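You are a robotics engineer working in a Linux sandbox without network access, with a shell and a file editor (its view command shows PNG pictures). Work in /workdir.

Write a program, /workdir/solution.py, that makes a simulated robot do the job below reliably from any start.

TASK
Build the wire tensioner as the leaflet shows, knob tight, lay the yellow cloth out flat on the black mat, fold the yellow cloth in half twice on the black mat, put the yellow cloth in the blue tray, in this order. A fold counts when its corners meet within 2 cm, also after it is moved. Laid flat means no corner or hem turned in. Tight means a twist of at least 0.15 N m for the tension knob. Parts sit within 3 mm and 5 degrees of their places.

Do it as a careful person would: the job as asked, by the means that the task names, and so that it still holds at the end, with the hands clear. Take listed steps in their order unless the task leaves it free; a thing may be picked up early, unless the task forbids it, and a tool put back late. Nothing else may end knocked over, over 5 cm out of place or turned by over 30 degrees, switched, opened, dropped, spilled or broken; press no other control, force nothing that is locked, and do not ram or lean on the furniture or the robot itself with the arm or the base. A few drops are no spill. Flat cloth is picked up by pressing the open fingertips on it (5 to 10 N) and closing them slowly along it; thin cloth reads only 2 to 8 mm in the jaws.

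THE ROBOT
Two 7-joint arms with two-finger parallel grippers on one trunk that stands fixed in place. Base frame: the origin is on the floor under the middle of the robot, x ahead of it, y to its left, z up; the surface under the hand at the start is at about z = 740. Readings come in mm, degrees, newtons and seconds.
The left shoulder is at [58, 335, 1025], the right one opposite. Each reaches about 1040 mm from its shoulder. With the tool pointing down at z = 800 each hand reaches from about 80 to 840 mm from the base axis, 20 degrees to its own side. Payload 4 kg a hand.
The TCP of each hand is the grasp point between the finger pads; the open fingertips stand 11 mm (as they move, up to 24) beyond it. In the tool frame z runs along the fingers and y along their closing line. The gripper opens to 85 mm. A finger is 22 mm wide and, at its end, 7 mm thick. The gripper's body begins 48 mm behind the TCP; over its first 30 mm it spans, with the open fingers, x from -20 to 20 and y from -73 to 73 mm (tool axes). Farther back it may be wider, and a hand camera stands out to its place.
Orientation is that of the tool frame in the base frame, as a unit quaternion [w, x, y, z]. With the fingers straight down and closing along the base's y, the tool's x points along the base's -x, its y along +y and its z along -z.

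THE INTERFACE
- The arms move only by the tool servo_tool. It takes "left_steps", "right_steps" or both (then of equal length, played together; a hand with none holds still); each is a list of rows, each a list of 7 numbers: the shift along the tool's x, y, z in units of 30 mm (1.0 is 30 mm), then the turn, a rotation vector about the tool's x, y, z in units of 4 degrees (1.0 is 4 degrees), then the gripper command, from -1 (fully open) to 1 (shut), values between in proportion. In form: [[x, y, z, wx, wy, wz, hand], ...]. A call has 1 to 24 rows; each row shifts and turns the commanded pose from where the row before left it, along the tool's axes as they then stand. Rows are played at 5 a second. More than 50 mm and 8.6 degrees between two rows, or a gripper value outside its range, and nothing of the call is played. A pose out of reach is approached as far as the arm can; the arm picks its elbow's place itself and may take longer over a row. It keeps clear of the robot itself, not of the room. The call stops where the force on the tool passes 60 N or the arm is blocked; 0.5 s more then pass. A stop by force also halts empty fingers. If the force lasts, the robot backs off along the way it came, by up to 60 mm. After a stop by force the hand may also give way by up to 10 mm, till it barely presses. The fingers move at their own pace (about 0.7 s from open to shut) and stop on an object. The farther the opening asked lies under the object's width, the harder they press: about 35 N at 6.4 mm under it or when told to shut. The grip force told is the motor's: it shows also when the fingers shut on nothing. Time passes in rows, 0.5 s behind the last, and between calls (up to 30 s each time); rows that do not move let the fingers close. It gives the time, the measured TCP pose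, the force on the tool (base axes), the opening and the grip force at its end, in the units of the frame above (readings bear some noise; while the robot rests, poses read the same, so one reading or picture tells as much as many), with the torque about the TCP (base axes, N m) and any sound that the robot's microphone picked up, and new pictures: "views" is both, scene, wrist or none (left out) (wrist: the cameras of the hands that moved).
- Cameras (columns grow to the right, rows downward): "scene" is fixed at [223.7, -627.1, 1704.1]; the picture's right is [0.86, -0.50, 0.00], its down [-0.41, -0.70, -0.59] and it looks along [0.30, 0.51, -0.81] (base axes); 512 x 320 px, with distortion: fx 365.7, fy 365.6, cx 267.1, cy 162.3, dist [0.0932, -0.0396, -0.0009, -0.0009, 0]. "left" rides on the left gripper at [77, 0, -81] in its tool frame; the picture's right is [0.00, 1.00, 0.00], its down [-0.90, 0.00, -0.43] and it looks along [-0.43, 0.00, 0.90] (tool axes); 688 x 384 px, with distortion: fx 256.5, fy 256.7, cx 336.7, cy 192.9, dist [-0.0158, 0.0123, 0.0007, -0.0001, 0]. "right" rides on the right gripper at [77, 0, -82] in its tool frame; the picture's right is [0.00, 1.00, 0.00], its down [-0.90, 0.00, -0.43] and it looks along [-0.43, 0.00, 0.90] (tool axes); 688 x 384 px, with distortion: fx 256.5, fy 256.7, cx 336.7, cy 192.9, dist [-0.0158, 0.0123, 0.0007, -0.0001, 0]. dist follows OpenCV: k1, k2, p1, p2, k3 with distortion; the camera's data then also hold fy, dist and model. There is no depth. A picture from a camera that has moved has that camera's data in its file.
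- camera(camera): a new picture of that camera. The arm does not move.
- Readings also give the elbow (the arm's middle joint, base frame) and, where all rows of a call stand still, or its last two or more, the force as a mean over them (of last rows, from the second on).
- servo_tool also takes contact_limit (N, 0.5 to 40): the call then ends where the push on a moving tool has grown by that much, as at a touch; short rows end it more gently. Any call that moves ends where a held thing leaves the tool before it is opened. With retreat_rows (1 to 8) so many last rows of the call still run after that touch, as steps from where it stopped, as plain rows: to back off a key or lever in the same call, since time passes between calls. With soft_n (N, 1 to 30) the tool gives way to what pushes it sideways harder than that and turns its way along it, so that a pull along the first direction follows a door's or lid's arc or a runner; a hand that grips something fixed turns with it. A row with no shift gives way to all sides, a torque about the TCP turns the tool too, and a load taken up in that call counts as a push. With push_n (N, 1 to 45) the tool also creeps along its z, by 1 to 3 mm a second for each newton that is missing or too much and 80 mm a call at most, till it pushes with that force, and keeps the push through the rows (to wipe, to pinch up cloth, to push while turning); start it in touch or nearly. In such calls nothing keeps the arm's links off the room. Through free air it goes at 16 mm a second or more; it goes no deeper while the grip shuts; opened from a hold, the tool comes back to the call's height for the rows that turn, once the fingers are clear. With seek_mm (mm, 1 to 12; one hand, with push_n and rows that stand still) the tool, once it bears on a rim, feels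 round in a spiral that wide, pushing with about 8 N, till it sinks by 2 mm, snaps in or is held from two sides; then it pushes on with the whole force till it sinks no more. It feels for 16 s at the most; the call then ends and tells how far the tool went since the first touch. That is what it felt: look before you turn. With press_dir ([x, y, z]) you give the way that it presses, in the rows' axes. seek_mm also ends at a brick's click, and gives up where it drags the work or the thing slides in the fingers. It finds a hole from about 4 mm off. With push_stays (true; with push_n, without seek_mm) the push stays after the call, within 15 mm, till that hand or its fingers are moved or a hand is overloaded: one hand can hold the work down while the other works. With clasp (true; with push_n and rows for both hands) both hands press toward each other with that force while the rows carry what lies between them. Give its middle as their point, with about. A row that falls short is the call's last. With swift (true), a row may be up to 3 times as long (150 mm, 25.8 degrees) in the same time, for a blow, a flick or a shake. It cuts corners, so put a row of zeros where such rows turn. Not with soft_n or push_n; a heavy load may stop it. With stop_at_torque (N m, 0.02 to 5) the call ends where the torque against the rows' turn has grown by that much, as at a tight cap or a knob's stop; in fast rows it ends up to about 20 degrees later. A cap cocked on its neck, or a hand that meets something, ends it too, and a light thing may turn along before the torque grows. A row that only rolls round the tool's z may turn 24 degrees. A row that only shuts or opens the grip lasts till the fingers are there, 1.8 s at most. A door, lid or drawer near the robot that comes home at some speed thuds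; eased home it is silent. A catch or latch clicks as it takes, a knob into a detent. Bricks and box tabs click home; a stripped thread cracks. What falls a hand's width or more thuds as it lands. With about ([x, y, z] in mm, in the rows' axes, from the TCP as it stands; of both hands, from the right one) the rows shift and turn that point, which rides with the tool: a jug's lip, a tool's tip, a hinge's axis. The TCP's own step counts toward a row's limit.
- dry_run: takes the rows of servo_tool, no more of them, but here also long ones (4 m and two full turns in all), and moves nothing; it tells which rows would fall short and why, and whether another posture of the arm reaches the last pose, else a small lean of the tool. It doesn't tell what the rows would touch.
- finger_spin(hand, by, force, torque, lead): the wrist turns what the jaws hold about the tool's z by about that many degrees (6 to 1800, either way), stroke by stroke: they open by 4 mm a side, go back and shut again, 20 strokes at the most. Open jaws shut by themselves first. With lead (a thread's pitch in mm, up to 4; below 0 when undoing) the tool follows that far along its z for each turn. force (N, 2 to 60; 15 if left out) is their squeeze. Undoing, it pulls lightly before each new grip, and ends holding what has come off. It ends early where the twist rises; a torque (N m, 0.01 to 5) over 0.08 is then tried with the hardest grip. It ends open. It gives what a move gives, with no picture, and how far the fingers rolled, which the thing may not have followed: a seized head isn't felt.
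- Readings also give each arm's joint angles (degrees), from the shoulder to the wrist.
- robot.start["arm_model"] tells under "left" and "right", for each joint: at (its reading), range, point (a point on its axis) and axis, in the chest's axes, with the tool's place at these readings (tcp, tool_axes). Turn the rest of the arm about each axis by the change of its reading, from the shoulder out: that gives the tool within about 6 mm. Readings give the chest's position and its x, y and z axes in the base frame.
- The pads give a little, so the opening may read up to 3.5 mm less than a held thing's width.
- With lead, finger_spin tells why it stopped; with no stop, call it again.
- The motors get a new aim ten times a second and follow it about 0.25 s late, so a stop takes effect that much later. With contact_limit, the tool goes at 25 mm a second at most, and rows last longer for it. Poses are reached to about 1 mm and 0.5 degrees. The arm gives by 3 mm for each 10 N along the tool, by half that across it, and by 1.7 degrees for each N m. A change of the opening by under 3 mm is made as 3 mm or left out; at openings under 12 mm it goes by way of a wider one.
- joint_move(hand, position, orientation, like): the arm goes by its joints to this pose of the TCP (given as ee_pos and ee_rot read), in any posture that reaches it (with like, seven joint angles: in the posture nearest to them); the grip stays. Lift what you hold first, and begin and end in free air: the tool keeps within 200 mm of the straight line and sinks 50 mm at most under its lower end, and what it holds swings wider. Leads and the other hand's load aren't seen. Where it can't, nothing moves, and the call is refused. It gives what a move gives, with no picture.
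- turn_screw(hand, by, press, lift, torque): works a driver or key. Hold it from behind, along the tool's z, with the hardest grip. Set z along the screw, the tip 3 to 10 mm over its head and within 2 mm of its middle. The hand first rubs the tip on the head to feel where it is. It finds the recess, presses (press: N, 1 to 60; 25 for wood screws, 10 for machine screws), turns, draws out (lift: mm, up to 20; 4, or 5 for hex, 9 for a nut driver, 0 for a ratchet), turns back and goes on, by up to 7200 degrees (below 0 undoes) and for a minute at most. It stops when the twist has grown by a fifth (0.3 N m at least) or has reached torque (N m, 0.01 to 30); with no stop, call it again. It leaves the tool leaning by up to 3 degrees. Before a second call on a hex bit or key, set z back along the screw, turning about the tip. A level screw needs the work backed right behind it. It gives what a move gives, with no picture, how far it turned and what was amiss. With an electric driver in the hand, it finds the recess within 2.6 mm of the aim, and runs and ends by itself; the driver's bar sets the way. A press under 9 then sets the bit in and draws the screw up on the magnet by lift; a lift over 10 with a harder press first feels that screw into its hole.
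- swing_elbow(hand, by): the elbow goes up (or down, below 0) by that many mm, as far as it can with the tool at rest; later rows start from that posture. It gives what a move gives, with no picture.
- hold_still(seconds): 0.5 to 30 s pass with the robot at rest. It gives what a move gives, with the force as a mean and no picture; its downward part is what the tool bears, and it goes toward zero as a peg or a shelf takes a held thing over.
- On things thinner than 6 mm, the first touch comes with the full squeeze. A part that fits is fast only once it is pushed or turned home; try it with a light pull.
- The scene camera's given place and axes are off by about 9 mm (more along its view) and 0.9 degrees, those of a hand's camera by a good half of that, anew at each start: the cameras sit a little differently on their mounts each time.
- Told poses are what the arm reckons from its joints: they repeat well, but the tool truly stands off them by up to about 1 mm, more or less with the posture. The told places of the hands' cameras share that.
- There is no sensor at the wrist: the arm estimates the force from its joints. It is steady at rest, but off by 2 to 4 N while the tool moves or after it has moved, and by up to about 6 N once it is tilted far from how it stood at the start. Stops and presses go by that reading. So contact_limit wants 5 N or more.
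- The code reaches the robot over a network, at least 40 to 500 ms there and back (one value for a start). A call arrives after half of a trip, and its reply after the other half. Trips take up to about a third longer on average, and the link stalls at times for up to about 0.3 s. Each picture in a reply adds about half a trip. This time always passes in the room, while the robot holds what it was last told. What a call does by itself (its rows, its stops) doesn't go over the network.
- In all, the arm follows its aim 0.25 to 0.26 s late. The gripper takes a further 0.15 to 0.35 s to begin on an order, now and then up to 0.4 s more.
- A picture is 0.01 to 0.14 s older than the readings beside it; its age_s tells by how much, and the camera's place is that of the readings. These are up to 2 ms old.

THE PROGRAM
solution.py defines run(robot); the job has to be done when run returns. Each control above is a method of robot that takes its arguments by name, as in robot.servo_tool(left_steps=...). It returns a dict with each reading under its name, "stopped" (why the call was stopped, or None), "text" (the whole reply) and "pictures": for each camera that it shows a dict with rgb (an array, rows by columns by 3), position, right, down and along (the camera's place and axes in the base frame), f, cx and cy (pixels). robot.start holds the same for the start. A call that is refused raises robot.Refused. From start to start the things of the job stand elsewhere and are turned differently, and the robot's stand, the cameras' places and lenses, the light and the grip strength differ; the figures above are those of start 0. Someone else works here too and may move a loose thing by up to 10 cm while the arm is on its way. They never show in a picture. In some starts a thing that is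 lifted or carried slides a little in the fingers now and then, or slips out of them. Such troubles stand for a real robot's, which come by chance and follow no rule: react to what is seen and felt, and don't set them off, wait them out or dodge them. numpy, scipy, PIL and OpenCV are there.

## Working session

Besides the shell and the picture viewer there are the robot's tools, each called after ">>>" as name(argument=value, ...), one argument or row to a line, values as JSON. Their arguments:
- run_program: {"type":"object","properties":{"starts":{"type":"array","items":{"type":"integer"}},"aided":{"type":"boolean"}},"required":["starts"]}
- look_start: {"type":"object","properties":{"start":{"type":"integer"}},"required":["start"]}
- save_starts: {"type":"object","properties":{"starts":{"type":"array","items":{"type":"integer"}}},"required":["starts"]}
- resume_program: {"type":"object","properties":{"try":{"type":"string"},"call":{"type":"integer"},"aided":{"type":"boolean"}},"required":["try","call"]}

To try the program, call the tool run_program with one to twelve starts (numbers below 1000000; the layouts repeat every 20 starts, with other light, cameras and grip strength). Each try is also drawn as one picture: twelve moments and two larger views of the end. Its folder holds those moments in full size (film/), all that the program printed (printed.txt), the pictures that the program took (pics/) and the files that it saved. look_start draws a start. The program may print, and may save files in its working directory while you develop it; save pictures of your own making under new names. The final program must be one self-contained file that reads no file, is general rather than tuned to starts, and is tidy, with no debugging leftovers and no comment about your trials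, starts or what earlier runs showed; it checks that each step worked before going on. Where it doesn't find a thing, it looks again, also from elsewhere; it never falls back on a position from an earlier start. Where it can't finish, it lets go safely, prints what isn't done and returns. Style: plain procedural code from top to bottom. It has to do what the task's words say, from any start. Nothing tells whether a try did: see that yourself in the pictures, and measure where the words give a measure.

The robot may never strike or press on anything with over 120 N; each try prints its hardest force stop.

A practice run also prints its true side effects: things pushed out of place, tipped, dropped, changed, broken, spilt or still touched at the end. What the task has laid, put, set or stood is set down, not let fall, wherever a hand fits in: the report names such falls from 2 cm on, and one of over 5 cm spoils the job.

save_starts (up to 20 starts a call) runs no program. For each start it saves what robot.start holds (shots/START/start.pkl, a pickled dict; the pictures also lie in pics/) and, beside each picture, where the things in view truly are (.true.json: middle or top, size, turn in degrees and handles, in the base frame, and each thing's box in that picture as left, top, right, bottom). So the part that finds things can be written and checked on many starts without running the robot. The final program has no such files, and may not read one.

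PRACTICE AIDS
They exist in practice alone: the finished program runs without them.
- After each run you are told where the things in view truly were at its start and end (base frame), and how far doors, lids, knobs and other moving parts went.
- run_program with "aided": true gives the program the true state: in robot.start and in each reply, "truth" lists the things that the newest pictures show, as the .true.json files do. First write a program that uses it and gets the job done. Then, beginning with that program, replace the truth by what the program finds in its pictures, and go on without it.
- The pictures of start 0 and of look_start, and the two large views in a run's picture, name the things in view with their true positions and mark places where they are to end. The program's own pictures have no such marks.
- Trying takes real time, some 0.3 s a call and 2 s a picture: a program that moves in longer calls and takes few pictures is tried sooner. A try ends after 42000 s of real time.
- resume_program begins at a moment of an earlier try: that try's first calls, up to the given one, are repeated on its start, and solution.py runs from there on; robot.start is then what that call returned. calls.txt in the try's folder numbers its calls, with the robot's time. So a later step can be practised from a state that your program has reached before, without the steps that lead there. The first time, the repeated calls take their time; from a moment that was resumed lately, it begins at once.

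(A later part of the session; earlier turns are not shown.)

View /workdir/tmp/m.png

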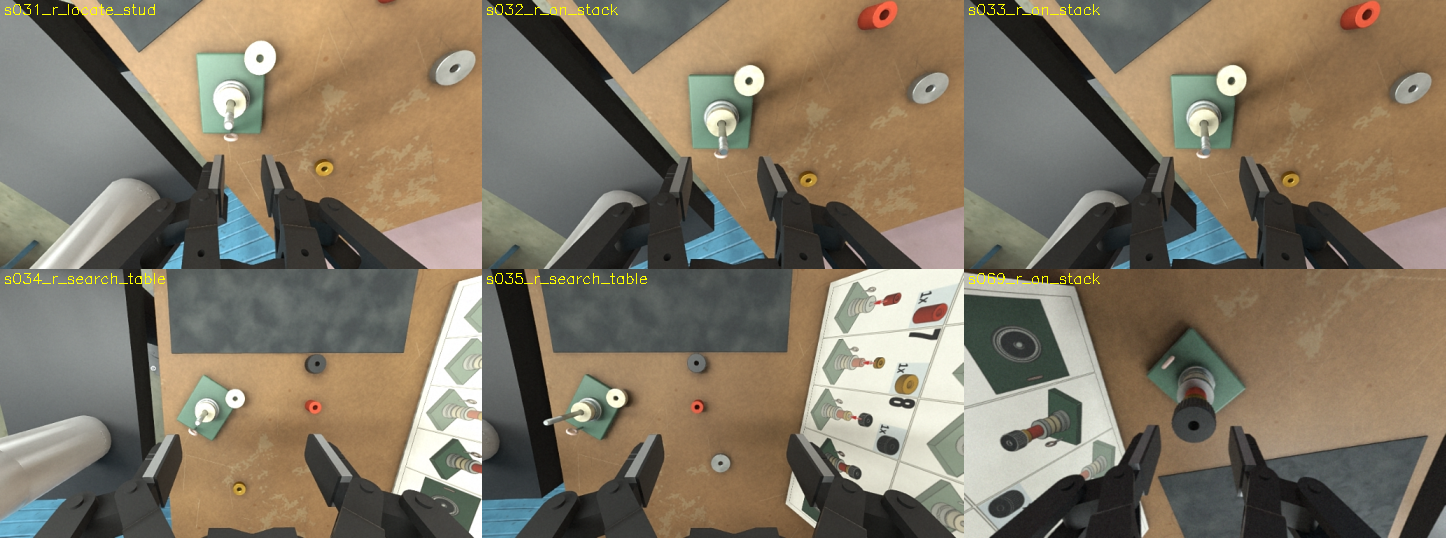

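```bash
cd /workdir; ls dev; wc -l dev/p*.py; cat dev/p1_core.py
```

```text
dbg.py
e1.py
e2.py
e3.py
e4.py
e5.py
e6.py
e7.py
e8.py
e9.py
last.sh
lg.sh
lib0.py
mk.sh
mont.py
off.py
p1_core.py
p2_survey.py
p3_parts.py
p4_tensioner.py
rep.py
t_parts.py
  329 dev/p1_core.py
  156 dev/p2_survey.py
  147 dev/p3_parts.py
  363 dev/p4_tensioner.py
  995 total
"""Build the wire tensioner, lay the cloth out flat, fold it twice and put it in the tray.

Lengths are in mm, angles in degrees and forces in newtons, all in the base frame.
A pose is [x, y, z, yaw, lean about x, lean about y]; all angles zero is fingers straight down.
"""
import cv2
import numpy as np
from scipy import ndimage
from scipy.optimize import least_squares
from scipy.spatial.transform import Rotation

HANDS = ("left", "right")
SIDE = {"left": 1, "right": -1}
DOWN = np.diag([-1.0, 1.0, -1.0])
CAMERA_OFFSET = 77.0

bot = None
arm = {hand: {"pose": np.zeros(6), "grip": -1.0, "mount": np.zeros(6)} for hand in HANDS}
world = {"table": 740.0, "mat_z": 742.0, "wood": np.array([130.0, 90.0, 55.0]), "parts": [], "foot": None}


class Trouble(Exception):
    """A step that could not be done."""


# ---------------------------------------------------------------- geometry

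def unit(v):
    v = np.asarray(v, float)
    return v / max(np.linalg.norm(v), 1e-9)


def heading(angle):
    return np.array([np.cos(np.radians(angle)), np.sin(np.radians(angle))])


def bearing(v):
    return float(np.degrees(np.arctan2(v[1], v[0])))


def wrap(angle, period=360.0):
    return (angle + period / 2) % period - period / 2


def distance(a, b):
    return float(np.linalg.norm(np.asarray(a, float)[:2] - np.asarray(b, float)[:2]))


def pose_at(xy, z, yaw, lean=(0.0, 0.0)):
    return np.array([xy[0], xy[1], z, yaw, lean[0], lean[1]], float)


def lean_toward(direction, angle):
    """The lean that swings the fingertips toward a level direction."""
    d = unit(direction[:2])
    return angle * np.array([d[1], -d[0]])


def axes_of(pose):
    lean = Rotation.from_rotvec([pose[4], pose[5], 0.0], degrees=True)
    return (lean * Rotation.from_euler("z", pose[3], degrees=True)).as_matrix() @ DOWN


def pose_from(position, axes, near_yaw):
    lean = lean_toward(axes[:, 2], np.degrees(np.arccos(np.clip(-axes[2, 2], -1, 1))))
    upright = Rotation.from_rotvec([*-lean, 0.0], degrees=True).as_matrix() @ axes
    return pose_at(position, position[2], near_yaw + wrap(bearing(-upright[:, 0]) - near_yaw), lean)


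def tip_reach(gap):
    """How far the fingertips stand beyond the TCP at this opening."""
    return float(np.interp(gap, [0, 17, 25, 34, 42, 55, 68, 85], [24.3, 24.5, 24.2, 23.3, 22.5, 20.1, 17, 11]))


def grip_for(gap):
    return float(np.clip(1 - gap / 42.5, -1, 1))


def middle_yaw(hand, xy):
    """The yaw in the middle of the wrist's range at this place."""
    return bearing([xy[0] - 58, xy[1] - 335 * SIDE[hand]]) + 165 * SIDE[hand]


def wrist_yaws(hand, xy, yaw, period=180.0):
    """The yaws, a period apart, that the wrist reaches at this place; the nearest to its present one first."""
    middle = middle_yaw(hand, xy)
    options = np.arange(middle - 150 + (yaw - middle + 150) % period, middle + 150, period)
    return sorted(options, key=lambda option: abs(option - arm[hand]["pose"][3]))


# ---------------------------------------------------------------- motion

def note(reply):
    """Keep the readings of a reply."""
    for hand in HANDS:
        if hand + "_ee_pos" in reply:
            state, position = arm[hand], reply[hand + "_ee_pos"]
            state["joints"] = np.array(reply[hand + "_joint angles"], float)
            wound = middle_yaw(hand, position) - SIDE[hand] * state["joints"][6]
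            w, x, y, z = reply[hand + "_ee_rot"]
            state["pose"] = pose_from(position, Rotation.from_quat([x, y, z, w]).as_matrix(), wound)
            state["gap"] = reply[hand + "_finger_gap"]
            state["squeeze"] = reply[hand + "_gripper_force"]
            state["force"] = np.array(reply.get(hand + "_mean force", reply[hand + "_force"]), float)
            state["torque"] = np.array(reply[hand + "_ft_torque"], float)
    return reply


def row_between(a, b, grip):
    axes = axes_of(a)
    turn = Rotation.from_matrix(axes.T @ axes_of(b)).as_rotvec(degrees=True)
    return [float(v) for v in (*(axes.T @ (b[:3] - a[:3]) / 30), *(turn / 4), grip)]


def plan(paths, step):
    """Cut the hands' paths (equally many poses each) into equally many short steps."""
    tracks = {hand: [arm[hand]["pose"]] for hand in paths}
    for goals in zip(*paths.values()):
        moves = [np.asarray(goal, float) - tracks[hand][-1] for hand, goal in zip(paths, goals)]
        count = max(max(np.linalg.norm(m[:3]) / step, (abs(m[3]) + np.hypot(m[4], m[5])) / 8.3) for m in moves)
        count = max(1, int(np.ceil(count)))
        for hand, m in zip(paths, moves):
            start = tracks[hand][-1]
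            tracks[hand] += [start + m * (k + 1) / count for k in range(count)]
    return tracks


def follow(paths, step=40.0, **options):
    """Move the hands along their paths together. Returns why the motion stopped, or None."""
    tracks = plan(paths, step)
    count = len(next(iter(tracks.values()))) - 1
    for first in range(0, count, 24):
        last = min(first + 24, count)
        steps = {}
        for hand, track in tracks.items():
            steps[hand + "_steps"] = [row_between(track[k], track[k + 1], arm[hand]["grip"]) for k in range(first, last)]
        reply = note(bot.servo_tool(**steps, **options))
        if reply["stopped"]:
            return reply["stopped"]
    return None


def miss(hand, pose):
    """How far the hand is from a pose, a degree counted as a millimetre."""
    return float(np.linalg.norm(arm[hand]["pose"] - pose))


def go(hand, *path, step=40.0, within=4.0):
    """Move one hand through free air and make sure that it arrives."""
    stopped = follow({hand: path}, step)
    for _ in range(3):
        if stopped or miss(hand, path[-1]) <= within:
            break
        stopped = follow({hand: path[-1:]}, step)
    return miss(hand, path[-1]) <= max(within, 2.0)


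def lower(hand, pose, step, limit):
    """Move toward a pose till the hand bears on something, going on after stops that were no touch. Returns whether it does."""
    for _ in range(4):
        before = arm[hand]["pose"].copy()
        if not follow({hand: [pose]}, step, contact_limit=limit):
            return False
        if miss(hand, before) < 2.5 or miss(hand, pose) < 5:
            break
    return True


def at_height(hand, z):
    pose = arm[hand]["pose"].copy()
    pose[2] = z
    return pose


def travel(hand, pose, height, **options):
    """Rise to at least this height, cross over and come down to the pose."""
    path = [at_height(hand, height)] if arm[hand]["pose"][2] < height - 3 else []
    if pose[2] < height:
        path.append(pose_at(pose, height, pose[3], pose[4:]))
    return go(hand, *path, pose, **options)


def set_jaws(gaps, rows=1, **options):
    """Bring the jaws to these openings, evenly over so many rows."""
    steps = {}
    for hand, gap in gaps.items():
        grips = np.linspace(arm[hand]["grip"], grip_for(gap), rows + 1)[1:]
        steps[hand + "_steps"] = [[0.0] * 6 + [float(g)] for g in grips]
        arm[hand]["grip"] = grip_for(gap)
    return note(bot.servo_tool(**steps, **options))


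def hold(hand, rows, **options):
    """Rows that stand still, for the options that press or feel."""
    return note(bot.servo_tool(**{hand + "_steps": [[0.0] * 6 + [arm[hand]["grip"]]] * rows}, **options))


def roll(hand, angle, step, **options):
    """Turn the hand about its own axis, clockwise as seen from behind it. Returns why it stopped, or None."""
    count = int(np.ceil(abs(angle) / step))
    rows = [[0.0] * 5 + [float(angle / count / 4), arm[hand]["grip"]]] * count
    return note(bot.servo_tool(**{hand + "_steps": rows}, **options))["stopped"]


def rest(seconds=0.5):
    return note(bot.hold_still(seconds=seconds))


def park_pose(hand):
    return pose_at([380, 430 * SIDE[hand]], 1060, 90 * SIDE[hand])


def reset_posture(hand):
    """Bring the arm by its joints to its parking pose, elbow up and wrist well inside its range."""
    pose = park_pose(hand)
    x, y, z, w = Rotation.from_matrix(axes_of(pose)).as_quat()
    note(bot.joint_move(hand=hand, position=[float(v) for v in pose[:3]], orientation=[w, x, y, z],
                        like=[-35, 12, -25, 98, 5, 72, 85]))


def park(hand):
    travel(hand, park_pose(hand), 960, step=48, within=15)


def feel_surface(hand, xy):
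    """The height of the bare surface here, by a touch with the shut fingers."""
    yaw = arm[hand]["pose"][3]
    arm[hand]["grip"] = 1.0
    travel(hand, pose_at(xy, world["table"] + 45, yaw), 900)
    if not follow({hand: [pose_at(xy, world["table"] + 5, yaw)]}, 2.5, contact_limit=7):
        raise Trouble("no surface under the hand")
    return arm[hand]["pose"][2] - tip_reach(0)


# ---------------------------------------------------------------- cameras

def shoot(hand):
    """A picture from a hand's camera, with the pose and opening that the hand had."""
    picture = dict(bot.camera(camera=hand)["pictures"][hand], hand=hand, gap=arm[hand]["gap"])
    offset, turn = arm[hand]["camera"]
    axes = np.column_stack([picture["right"], picture["down"], picture["along"]]) @ turn.T
    picture["pose"] = pose_from(picture["position"] - axes @ offset, axes, arm[hand]["pose"][3])
    return picture


def note_cameras(reply):
    """Keep where each camera is meant to sit in its tool's frame."""
    for hand in HANDS:
        picture, pose = reply["pictures"][hand], arm[hand]["pose"]
        seen_axes = np.column_stack([picture["right"], picture["down"], picture["along"]])
        arm[hand]["camera"] = (axes_of(pose).T @ (picture["position"] - pose[:3]), axes_of(pose).T @ seen_axes)


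def camera_frame(picture, mount=None):
    """The camera's place and its axes (as columns), corrected for how it sits on its mount."""
    mount = arm[picture["hand"]]["mount"] if mount is None else mount
    axes = np.column_stack([picture["right"], picture["down"], picture["along"]])
    return picture["position"] + axes @ mount[:3], axes @ Rotation.from_rotvec(mount[3:], degrees=True).as_matrix()


def project(picture, points, mount=None):
    place, axes = camera_frame(picture, mount)
    seen = (np.asarray(points, float) - place) @ axes
    depth = np.maximum(seen[..., 2], 1.0)
    x, y = np.clip(seen[..., 0] / depth, -2, 2), np.clip(seen[..., 1] / depth, -2, 2)
    k1, k2, p1, p2, k3 = picture["dist"]
    r2 = x * x + y * y
    scale = 1 + r2 * (k1 + r2 * (k2 + r2 * k3))
    u = x * scale + 2 * p1 * x * y + p2 * (r2 + 2 * x * x)
    v = y * scale + p1 * (r2 + 2 * y * y) + 2 * p2 * x * y
    return np.stack([picture["f"] * u + picture["cx"], picture["fy"] * v + picture["cy"]], -1)


def rays(picture, pixels, mount=None):
    """The camera's place and the directions in which it sees these pixels."""
    place, axes = camera_frame(picture, mount)
    lens = np.array([[picture["f"], 0, picture["cx"]], [0, picture["fy"], picture["cy"]], [0, 0, 1]])
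    flat = cv2.undistortPoints(np.asarray(pixels, float).reshape(-1, 1, 2), lens, np.asarray(picture["dist"], float))
    return place, np.column_stack([flat.reshape(-1, 2), np.ones(len(flat))]) @ axes.T


def on_level(picture, pixels, z, mount=None):
    place, directions = rays(picture, pixels, mount)
    return place + directions * ((z - place[2]) / directions[:, 2])[:, None]


def with_z(points, z):
    points = np.asarray(points, float)
    return np.concatenate([points[..., :2], np.full(points.shape[:-1] + (1,), float(z))], -1)


def sample(image, pixels):
    pixels = np.asarray(pixels, np.float32)
    grid = pixels.reshape(-1, pixels.shape[-2], 2)
    values = cv2.remap(image, grid[..., 0], grid[..., 1], cv2.INTER_LINEAR)
    return values.reshape(pixels.shape[:-1] + image.shape[2:])


def clear_of_fingers(picture):
    """1 where the hand's own fingers do not hide the picture."""
    height, width = picture["rgb"].shape[:2]
    mask = np.ones((height, width), np.float32)
    half = picture["gap"] / 2
    for side in (-1, 1):
        outline = [(half * 1.85 - 24, 196 + half * 0.6), (half * 2.15 + 42, 196 + half * 0.6),
                   (half * 3.3 + 70, 255 + half * 1.1), (half * 3.0 + 240, 345 + half * 0.4),
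                   (half * 3.0 + 240, height), (half * 1.85 - 24, height)]
        cv2.fillPoly(mask, [np.int32([(picture["cx"] + side * u, v) for u, v in outline])], 0)
    mask[-32:, 200:-200] = 0
    mask[[0, -1]] = 0
    mask[:, [0, -1]] = 0
    return mask


def top_view(picture, centre, half, z, scale=1.0):
    """The level z seen from straight above: rows run along x, columns along y, scale mm apart.

    Returns the colours, where they are valid, and the place of the first pixel."""
    offsets = np.arange(-half, half + scale / 2, scale)
    grid = np.stack(np.meshgrid(centre[0] + offsets, centre[1] + offsets, indexing="ij"), -1)
    pixels = project(picture, with_z(grid, z))
    return sample(picture["rgb"].astype(np.float32), pixels), sample(clear_of_fingers(picture), pixels) > 0.99, grid[0, 0]


def viewing_pose(xy, height, yaw, back=0.0):
    """The pose that holds the camera this high straight over a place, the tool tipped back by so much."""
    pose = pose_at(xy, height, yaw, lean_toward(heading(yaw), -back))
    pose[:3] -= axes_of(pose) @ [CAMERA_OFFSET, 0, -81]
    return pose
```

```bash
cd /workdir/dev; cat p2_survey.py p3_parts.py dbg.py off.py mk.sh lg.sh
```

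```text
# ---------------------------------------------------------------- the mat and the cameras' mounts

def lab_of(rgb):
    return cv2.cvtColor(np.ascontiguousarray(rgb, np.float32) / 255, cv2.COLOR_RGB2Lab)


def blur(image, sigma):
    return cv2.GaussianBlur(np.asarray(image, np.float32), (0, 0), sigma)


def disc_kernel(radius):
    return cv2.getStructuringElement(cv2.MORPH_ELLIPSE, (2 * radius + 1, 2 * radius + 1))


def opened(mask, radius):
    return cv2.morphologyEx(mask.astype(np.uint8), cv2.MORPH_OPEN, disc_kernel(radius)) > 0


def closed(mask, radius):
    return cv2.morphologyEx(mask.astype(np.uint8), cv2.MORPH_CLOSE, disc_kernel(radius)) > 0


def largest(mask):
    labels, count = ndimage.label(mask)
    return labels == 1 + np.argmax(np.bincount(labels.ravel())[1:]) if count else mask


def rectangle_of(mask, origin, scale):
    """The smallest rectangle round a mask of a top view: middle, sides, and the bearing of its first side (within 45)."""
    middle, sides, angle = cv2.minAreaRect(np.argwhere(mask).astype(np.float32))
    turned = wrap(angle, 90)
    if abs(wrap(angle - turned, 180)) > 45:
        sides = sides[::-1]
    return {"middle": origin + scale * np.array(middle), "sides": scale * (np.array(sides) + 1), "yaw": turned}


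def within_rectangle(points, rectangle):
    """How deep the points lie inside a rectangle; below zero outside it."""
    offsets = np.asarray(points, float)[..., :2] - rectangle["middle"]
    along = np.stack([offsets @ heading(rectangle["yaw"]), offsets @ heading(rectangle["yaw"] + 90)], -1)
    return (rectangle["sides"] / 2 - np.abs(along)).min(-1)


def find_mat(pictures):
    """The big dark rectangle on the wooden top, or None."""
    votes = 0
    for picture in pictures:
        rgb, valid, origin = top_view(picture, (550, 0), 500, world["mat_z"], 2.0)
        rgb = blur(rgb, 1.0) + 4
        wooden = np.log(rgb[..., 0] / rgb[..., 2]) > 0.3
        greenish = np.log(rgb[..., 1] ** 2 / (rgb[..., 0] * rgb[..., 2])) > 0.3
        dark = ~wooden & ~greenish & (rgb.max(-1) < 1.6 * rgb.min(-1)) & (rgb.mean(-1) < 135)
        votes = votes + valid * np.where(dark, 1, -1)
    labels, count = ndimage.label(opened(votes > 0, 12))
    for label in range(1, count + 1):
        region = ndimage.binary_fill_holes(labels == label)
        mat = rectangle_of(region, origin, 2.0)
        full = region.sum() * 4 / mat["sides"].prod()
        if full > 0.88 and 370 < mat["sides"].min() and mat["sides"].max() < 500 and mat["middle"][0] > 330:
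            return mat
    return None


def matching_spots(pictures, mount):
    """Pixels at which two pictures show the same spot of the mat's mottling."""
    views = []
    for picture in pictures:
        arm[picture["hand"]]["mount"] = mount
        rgb, valid, origin = top_view(picture, world["mat"]["middle"], 200, world["mat_z"])
        grey = np.log(rgb.mean(-1) + 8)
        views.append((blur(grey, 1.5) - blur(grey, 6), valid))
    matches, size, reach = [], 24, 18
    for i, j in zip(*np.triu_indices(len(pictures), 1)):
        spots = []
        for row in range(size + reach, 400 - size - reach, 22):
            for column in range(size + reach, 400 - size - reach, 22):
                near = np.s_[row - size:row + size + 1, column - size:column + size + 1]
                wide = np.s_[row - size - reach:row + size + reach + 1, column - size - reach:column + size + reach + 1]
                if not (views[i][1][near].all() and views[j][1][near].all()) or views[i][0][near].std() > 0.08:
                    continue
                fit = cv2.matchTemplate(views[j][0][wide], views[i][0][near], cv2.TM_CCOEFF_NORMED)
                a, b = np.unravel_index(fit.argmax(), fit.shape)
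                if fit[a, b] > 0.7 and 0 < min(a, b) and max(a, b) < 2 * reach:
                    shift = np.array([a + vertex(fit[a - 1:a + 2, b]), b + vertex(fit[a, b - 1:b + 2])]) - reach
                    spots.append([origin + (row, column), origin + (row, column) + shift])
        if spots:
            spots = with_z(spots, world["mat_z"])
            matches.append((i, j, project(pictures[i], spots[:, 0]), project(pictures[j], spots[:, 1])))
    return matches


def vertex(three):
    """Where the parabola through three evenly spaced values peaks, from the middle one."""
    bend = three[0] - 2 * three[1] + three[2]
    return 0.5 * (three[0] - three[2]) / bend if bend < 0 else 0.0


def fit_mount(pictures):
    """The camera's shift and turn on its mount that make all the pictures of the mat agree; and how well they do."""
    mount, spread = np.zeros(6), np.inf
    for _ in range(2):
        matches = matching_spots(pictures, mount)
        if sum(len(match[2]) for match in matches) < 30:
            return np.zeros(6), np.inf

        def errors(guess):
            apart = [on_level(pictures[i], a, world["mat_z"], guess) - on_level(pictures[j], b, world["mat_z"], guess)
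                     for i, j, a, b in matches]
            return np.concatenate([np.vstack(apart)[:, :2].ravel(), guess * [0.05, 0.05, 0.05, 0.5, 0.5, 0.5]])

        fit = least_squares(errors, mount, loss="soft_l1", f_scale=0.5)
        mount, spread = fit.x, float(np.median(np.abs(fit.fun)))
    return mount, spread


def look_for_mat(hand):
    """Look down from high up, from one place after another, till the whole mat is seen."""
    pictures = []
    for x, y in ((520, -90), (520, 130), (400, -160), (620, 60)):
        go(hand, viewing_pose((x, y), 1200, 90 * SIDE[hand], 15), step=48, within=15)
        pictures.append(shoot(hand))
        world["mat"] = find_mat(pictures) if len(pictures) > 1 else None
        if world["mat"]:
            return pictures
    raise Trouble("the black mat was not found")


def calibrate(hand):
    """Find how the hand's camera sits on its mount, from several views of the bare mat."""
    pictures = []
    for shift in (20, 60):
        for x, height, yaw in ((-85, 165, 90), (85, 165, 90), (0, 95, 90), (0, 95, 15), (0, 165, 105), (0, 130, 195)):
            go(hand, pose_at(world["mat"]["middle"] + (x, shift), world["table"] + height, yaw * SIDE[hand]))
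            pictures.append(shoot(hand))
        arm[hand]["mount"], spread = fit_mount(pictures)
        log("mount", hand, arm[hand]["mount"].round(2).tolist(), spread)
        if spread < 0.6:
            return
    raise Trouble("the %s hand's camera could not be checked against the mat" % hand)


def survey():
    """Find the mat and its height, and calibrate both hand cameras on it."""
    for hand in HANDS:
        reset_posture(hand)
    pictures = look_for_mat("left")
    world["mat_z"] = feel_surface("left", world["mat"]["middle"]) + 0.3
    world["table"] = world["mat_z"] - 2
    arm["left"]["grip"] = -1.0
    calibrate("left")
    world["mat"] = find_mat(pictures) or world["mat"]
    park("left")
    calibrate("right")
    log("mat", world["mat"], world["mat_z"])


# ---------------------------------------------------------------- seeing the tensioner's parts

PARTS = {
    "pressure disc": {"radius": 19.0, "height": 8.0, "hole": 4.5, "squeeze": 38.0},
    "felt pad": {"radius": 17.0, "height": 10.0, "hole": 4.2, "squeeze": 7.0},
    "buffer sleeve": {"radius": 11.0, "height": 22.0, "hole": 4.3, "squeeze": 5.0},
    "thrust collar": {"radius": 13.0, "height": 9.0, "hole": 4.5, "squeeze": 26.0},
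    "tension knob": {"radius": 16.5, "height": 16.0, "hole": 3.8, "squeeze": 33.0},
}
LEAFLET_ORDER = ["pressure disc", "felt pad", "felt pad", "pressure disc", "buffer sleeve", "thrust collar"]
KNOB = "tension knob"
HOLE_RADIUS = 4.7
PLATE_SIDES = np.array([100.0, 80.0])
PLATE_HEIGHT, HUB_HEIGHT, STUD_HEIGHT = 12.0, 22.0, 103.0
HUB_RADIUS, STUD_RADIUS = 22.0, 3.7
PALM_ROOM = 46.0
THREAD_START, THREAD_PITCH = 6.6, 1.25


def edge_field(rgb, valid, sigma):
    """Each pixel's edge as a complex number: twice the edge's bearing, and a length near 1 for any clear edge."""
    tones = blur(np.log(rgb + 12), sigma)
    down, across = np.gradient(tones, axis=(0, 1))
    field = ((down + 1j * across) ** 2).sum(-1)
    return field / (np.abs(field) + 0.002) * ndimage.binary_erosion(valid, iterations=2)


def ring_response(field, radius):
    """How fully a circle of this radius, round each pixel, runs along edges."""
    span = np.arange(-int(radius) - 3, int(radius) + 4)
    offset = span[:, None] + 1j * span[None, :]
    weight = np.exp(-0.5 * ((np.abs(offset) - radius) / 0.8) ** 2)
    kernel = weight / weight.sum() * np.exp(2j * np.angle(offset))
    return sum(cv2.filter2D(np.float32(part(field)), -1, np.float32(part(kernel))) for part in (np.real, np.imag))


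def kind_by_colour(colour, wood):
    """The parts that can have this colour, judged against the wooden top in the same light."""
    red, green, blue = np.log((colour + 4) / (wood + 4))
    warmth, yellowness = red - green, green - blue
    if warmth > 0.3:
        return ["buffer sleeve"]
    if yellowness > 0.0 and green > -0.3:
        return ["thrust collar"]
    if green > 0.2:
        return ["felt pad", "thrust collar", "pressure disc"] if yellowness > -0.26 else ["pressure disc", "felt pad"]
    if warmth > -0.1:
        return []
    return ["tension knob", "pressure disc"] if green > -0.3 else ["tension knob"]


def wood_colour(rgb, valid):
    warm = valid & (np.log((rgb[..., 0] + 4) / (rgb[..., 2] + 4)) > 0.4)
    if warm.sum() > 1500:
        world["wood"] = np.median(rgb[warm], axis=0)
    return world["wood"]


def is_paper(rgb):
    return rgb[..., 2] > 1.9 * world["wood"][2]


def printed(picture, xy, radius):
    """Whether what is seen at this place is a drawing on the leaflet: it has paper round it."""
    ring = project(picture, with_z(xy[:2] + radius * heading(np.arange(0, 360, 5)).T, world["table"]))
    valid = sample(clear_of_fingers(picture), ring) > 0.99
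    return (is_paper(sample(picture["rgb"], ring)) & valid).sum() > 0.45 * valid.sum()


def fit_circle(picture, centre, radius, play, radius_play, normal=(0.0, 0.0, 1.0)):
    """The circle near a given one that runs best along edges in the picture: its centre, its radius and how well (0 to 1)."""
    first = unit(np.cross([0.0, 1.0, 0.0], normal))
    plane = np.array([first, np.cross(normal, first)])
    spokes = heading(np.arange(0, 360, 5)).T
    span = min(1.5 * play + radius_play + 1, radius - 0.5)
    radii = radius + np.arange(-span, 1.5 * play + radius_play + 1, 0.1)
    pixels = project(picture, centre + (spokes @ plane)[:, None] * radii[None, :, None])
    tones = sample(np.log(picture["rgb"].astype(np.float32) + 12), pixels)
    edges = np.linalg.norm(ndimage.gaussian_filter1d(tones, 3, axis=1, order=1, mode="nearest"), axis=-1)
    edges /= edges.max(1, keepdims=True) + 0.002
    best, coarse = np.array([0.0, 0.0, radius]), 0.5
    for reach, stride in (([play, play, radius_play], coarse), ([coarse, coarse, min(coarse, radius_play)], 0.1)):
        grid = np.meshgrid(*[b + np.arange(-r, r + stride / 2, stride) for b, r in zip(best, reach)])
        tries = np.stack(grid, -1).reshape(-1, 3)
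        along = tries[:, :2] @ spokes.T
        hits = along + np.sqrt(np.maximum(tries[:, 2:] ** 2 - (tries[:, :2] ** 2).sum(1)[:, None] + along ** 2, 0))
        index = np.clip(np.round((hits - radii[0]) / 0.1).astype(int), 0, len(radii) - 1)
        scores = edges[np.arange(len(spokes)), index].mean(1)
        best = tries[scores.argmax()]
    return centre + best[:2] @ plane, best[2], float(scores.max())


def surface_under(xy):
    return world["mat_z"] if within_rectangle(xy, world["mat"]) > 0 else world["table"]


def parts_in(picture, centre, half):
    """The parts that lie flat near a place in this picture, the clearest first."""
    found = []
    for kind, shape in PARTS.items():
        rgb, valid, origin = top_view(picture, centre, half, world["table"] + shape["height"])
        field = edge_field(rgb, valid, 0.8)
        rim, hole = ring_response(field, shape["radius"]), ring_response(field, HOLE_RADIUS)
        score = 0.6 * rim + 0.4 * hole
        wood = wood_colour(rgb, valid)
        for spot in np.argwhere((score > 0.62) & (hole > 0.5) & (score == ndimage.maximum_filter(score, 15))):
            face = spot + (shape["radius"] + HOLE_RADIUS) / 2 * heading(np.arange(0, 360, 15)).T
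            kinds = kind_by_colour(np.median(sample(rgb, face[:, ::-1]), axis=0), wood)
            if kind in kinds and not printed(picture, origin + spot, 42):
                top = with_z(origin + spot, surface_under(origin + spot) + shape["height"])
                top, radius, _ = fit_circle(picture, top, shape["radius"], 2.0, 2.5)
                doubt = 0.15 * abs(radius - shape["radius"]) + 0.04 * kinds.index(kind)
                found.append({"kind": kind, "top": top, "radius": radius, "score": float(score[tuple(spot)]) - doubt})
    return distinct(found)


def distinct(parts):
    kept = []
    for part in sorted(parts, key=lambda part: -part["score"]):
        if all(distance(part["top"], other["top"]) > 20 for other in kept):
            kept.append(part)
    return kept


def green_in(picture, centre, half):
    """Where a top view at the height of the foot's plate is green, and the place of its first pixel."""
    rgb, valid, origin = top_view(picture, centre, half, world["table"] + PLATE_HEIGHT)
    red, green, blue = np.moveaxis(np.log((blur(rgb, 1.0) + 4) / (wood_colour(rgb, valid) + 4)), -1, 0)
    return opened(valid & (green - red > 0.37) & (2 * green - red - blue > 0.12), 2), origin


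def foot_in(picture, centre, half):
    """The green plate of the tensioner's foot in this picture, or None. Its yaw is that of its long side."""
    green, origin = green_in(picture, centre, half)
    labels, count = ndimage.label(green)
    for label in range(1, count + 1):
        region = labels == label
        if not 4000 < region.sum() < 9500:
            continue
        plate = rectangle_of(region, origin, 1.0)
        if plate["sides"][1] > plate["sides"][0]:
            plate.update(sides=plate["sides"][::-1], yaw=plate["yaw"] + 90)
        if np.abs(plate["sides"] - PLATE_SIDES).max() < 12 and not printed(picture, plate["middle"], 75):
            return plate
    return None


# ---------------------------------------------------------------- dev only
import pickle, time
np.set_printoptions(precision=1, suppress=True, linewidth=200)
DBG = {"n": 0, "truth": {}, "t0": time.time(), "time": 0}
_note = note
def note(reply):
    DBG["time"] = reply.get("time_s", DBG["time"]); DBG["reply"] = reply
    odd = [k + ":" + str(v) for k, v in reply.items() if "sound" in k or "hear" in k]
    if reply.get("stopped") and "torque grew" not in reply["stopped"] and "force on the tool changed" not in reply["stopped"]: odd.append(reply["stopped"])
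    if odd: log("!!", *odd)
    return _note(reply)
def truth_of(reply):
    t = reply.get("truth") or []
    if isinstance(t, dict): t = t["things"]
    T = {}
    for x in t: T.setdefault(x["name"], []).append(x)
    DBG["truth"].update(T)
    return T
_shoot = shoot
class _Tap:
    def __init__(s, r): s.r = r; s.Refused = r.Refused; s.start = r.start
    def __getattr__(s, k): return getattr(s.r, k)
    def camera(s, camera):
        DBG["cam"] = s.r.camera(camera=camera); return DBG["cam"]
def begin(robot):
    global bot
    bot = _Tap(robot); note(robot.start)
    if "left" in robot.start.get("pictures", {}) and "right" in robot.start["pictures"]: note_cameras(robot.start)
def shoot(hand, tag=""):
    picture = _shoot(hand); reply = DBG["cam"]
    import inspect
    DBG["n"] += 1
    name = "s%03d_%s_%s" % (DBG["n"], hand[0], tag or inspect.stack()[1].function)
    T = truth_of(reply)
    meta = {k: v for k, v in picture.items() if k != "rgb"}
    pickle.dump({"pic": meta, "truth": T, "arm": arm, "world": world, "time": DBG["time"]}, open(name + ".pkl", "wb"))
    cv2.imwrite(name + ".png", picture["rgb"][..., ::-1])
    return picture
def log(*a):
    with open("log.txt", "a") as f: print("[%.0f|%.0f|s%d]" % (DBG["time"], time.time() - DBG["t0"], DBG["n"]), *a, file=f)
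def tcloth():
    c = DBG["truth"].get("yellow cloth", [None])[0]
    return c and (np.array(c["own_corners"]), c["lies_open"], c["top_z"])
# offline helpers: exec(open('/workdir/dev/off.py').read())
import glob, pickle, os, sys, time
sys.path.insert(0,'/workdir/dev')
for _f in sorted(glob.glob('/workdir/dev/p[0-9]*.py')): exec(compile(open(_f).read(),_f,'exec'))
from mont import mont
np.set_printoptions(precision=2, suppress=True, linewidth=200)
def log(*a): print(*a)
def load(f, state=False):
    f=f[:-4]; d=pickle.load(open(f+'.pkl','rb')); p=d['pic']; p['rgb']=np.ascontiguousarray(cv2.imread(f+'.png')[...,::-1]); p['truth']=d['truth']; p['file']=f
    if state: arm.update(d['arm']); world.update(d['world'])
    return p
def pics(run, pat, state=False): return [load(f,state) for f in sorted(glob.glob(f'/workdir/runs/{run}/s[0-9]*{pat}*.png'))]
def bgr(a): return np.ascontiguousarray(np.clip(a,0,255).astype(np.uint8)[...,::-1])
import json
def start_pic(i,h='right'):
    s=pickle.load(open(f'/workdir/shots/{i}/start.pkl','rb')); p=dict(s['pictures'][h]); p.update(hand=h,gap=85.,file=f'shots/{i}')
    T={}
    for x in json.load(open(f'/workdir/shots/{i}/pics/000_{h}.true.json'))['things']: T.setdefault(x['name'],[]).append(x)
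    p['truth']=T; return p
def calib(r):
    for h in HANDS: arm[h]['mount']=np.zeros(6)
    world['mat']=find_mat(pics(r,'wide'))
    for h in HANDS: arm[h]['mount']=fit_mount(pics(r,h[0]+'_cal')+pics(r,h[0]+'_wide'))[0]
#!/bin/bash
cd /workdir/dev; cat p[0-9]*.py dbg.py "$@" > ../solution.py; python3 -m py_compile ../solution.py; date
#!/bin/bash
sed 's/np.float64//g; s/np.True_/T/g; s/array//g; s/\(\.[0-9][0-9]\)[0-9]*/\1/g; s/the force on the tool changed.*got/TOUCH/; s/  */ /g' /workdir/runs/$1/log.txt | cut -c1-${2:-400}
```

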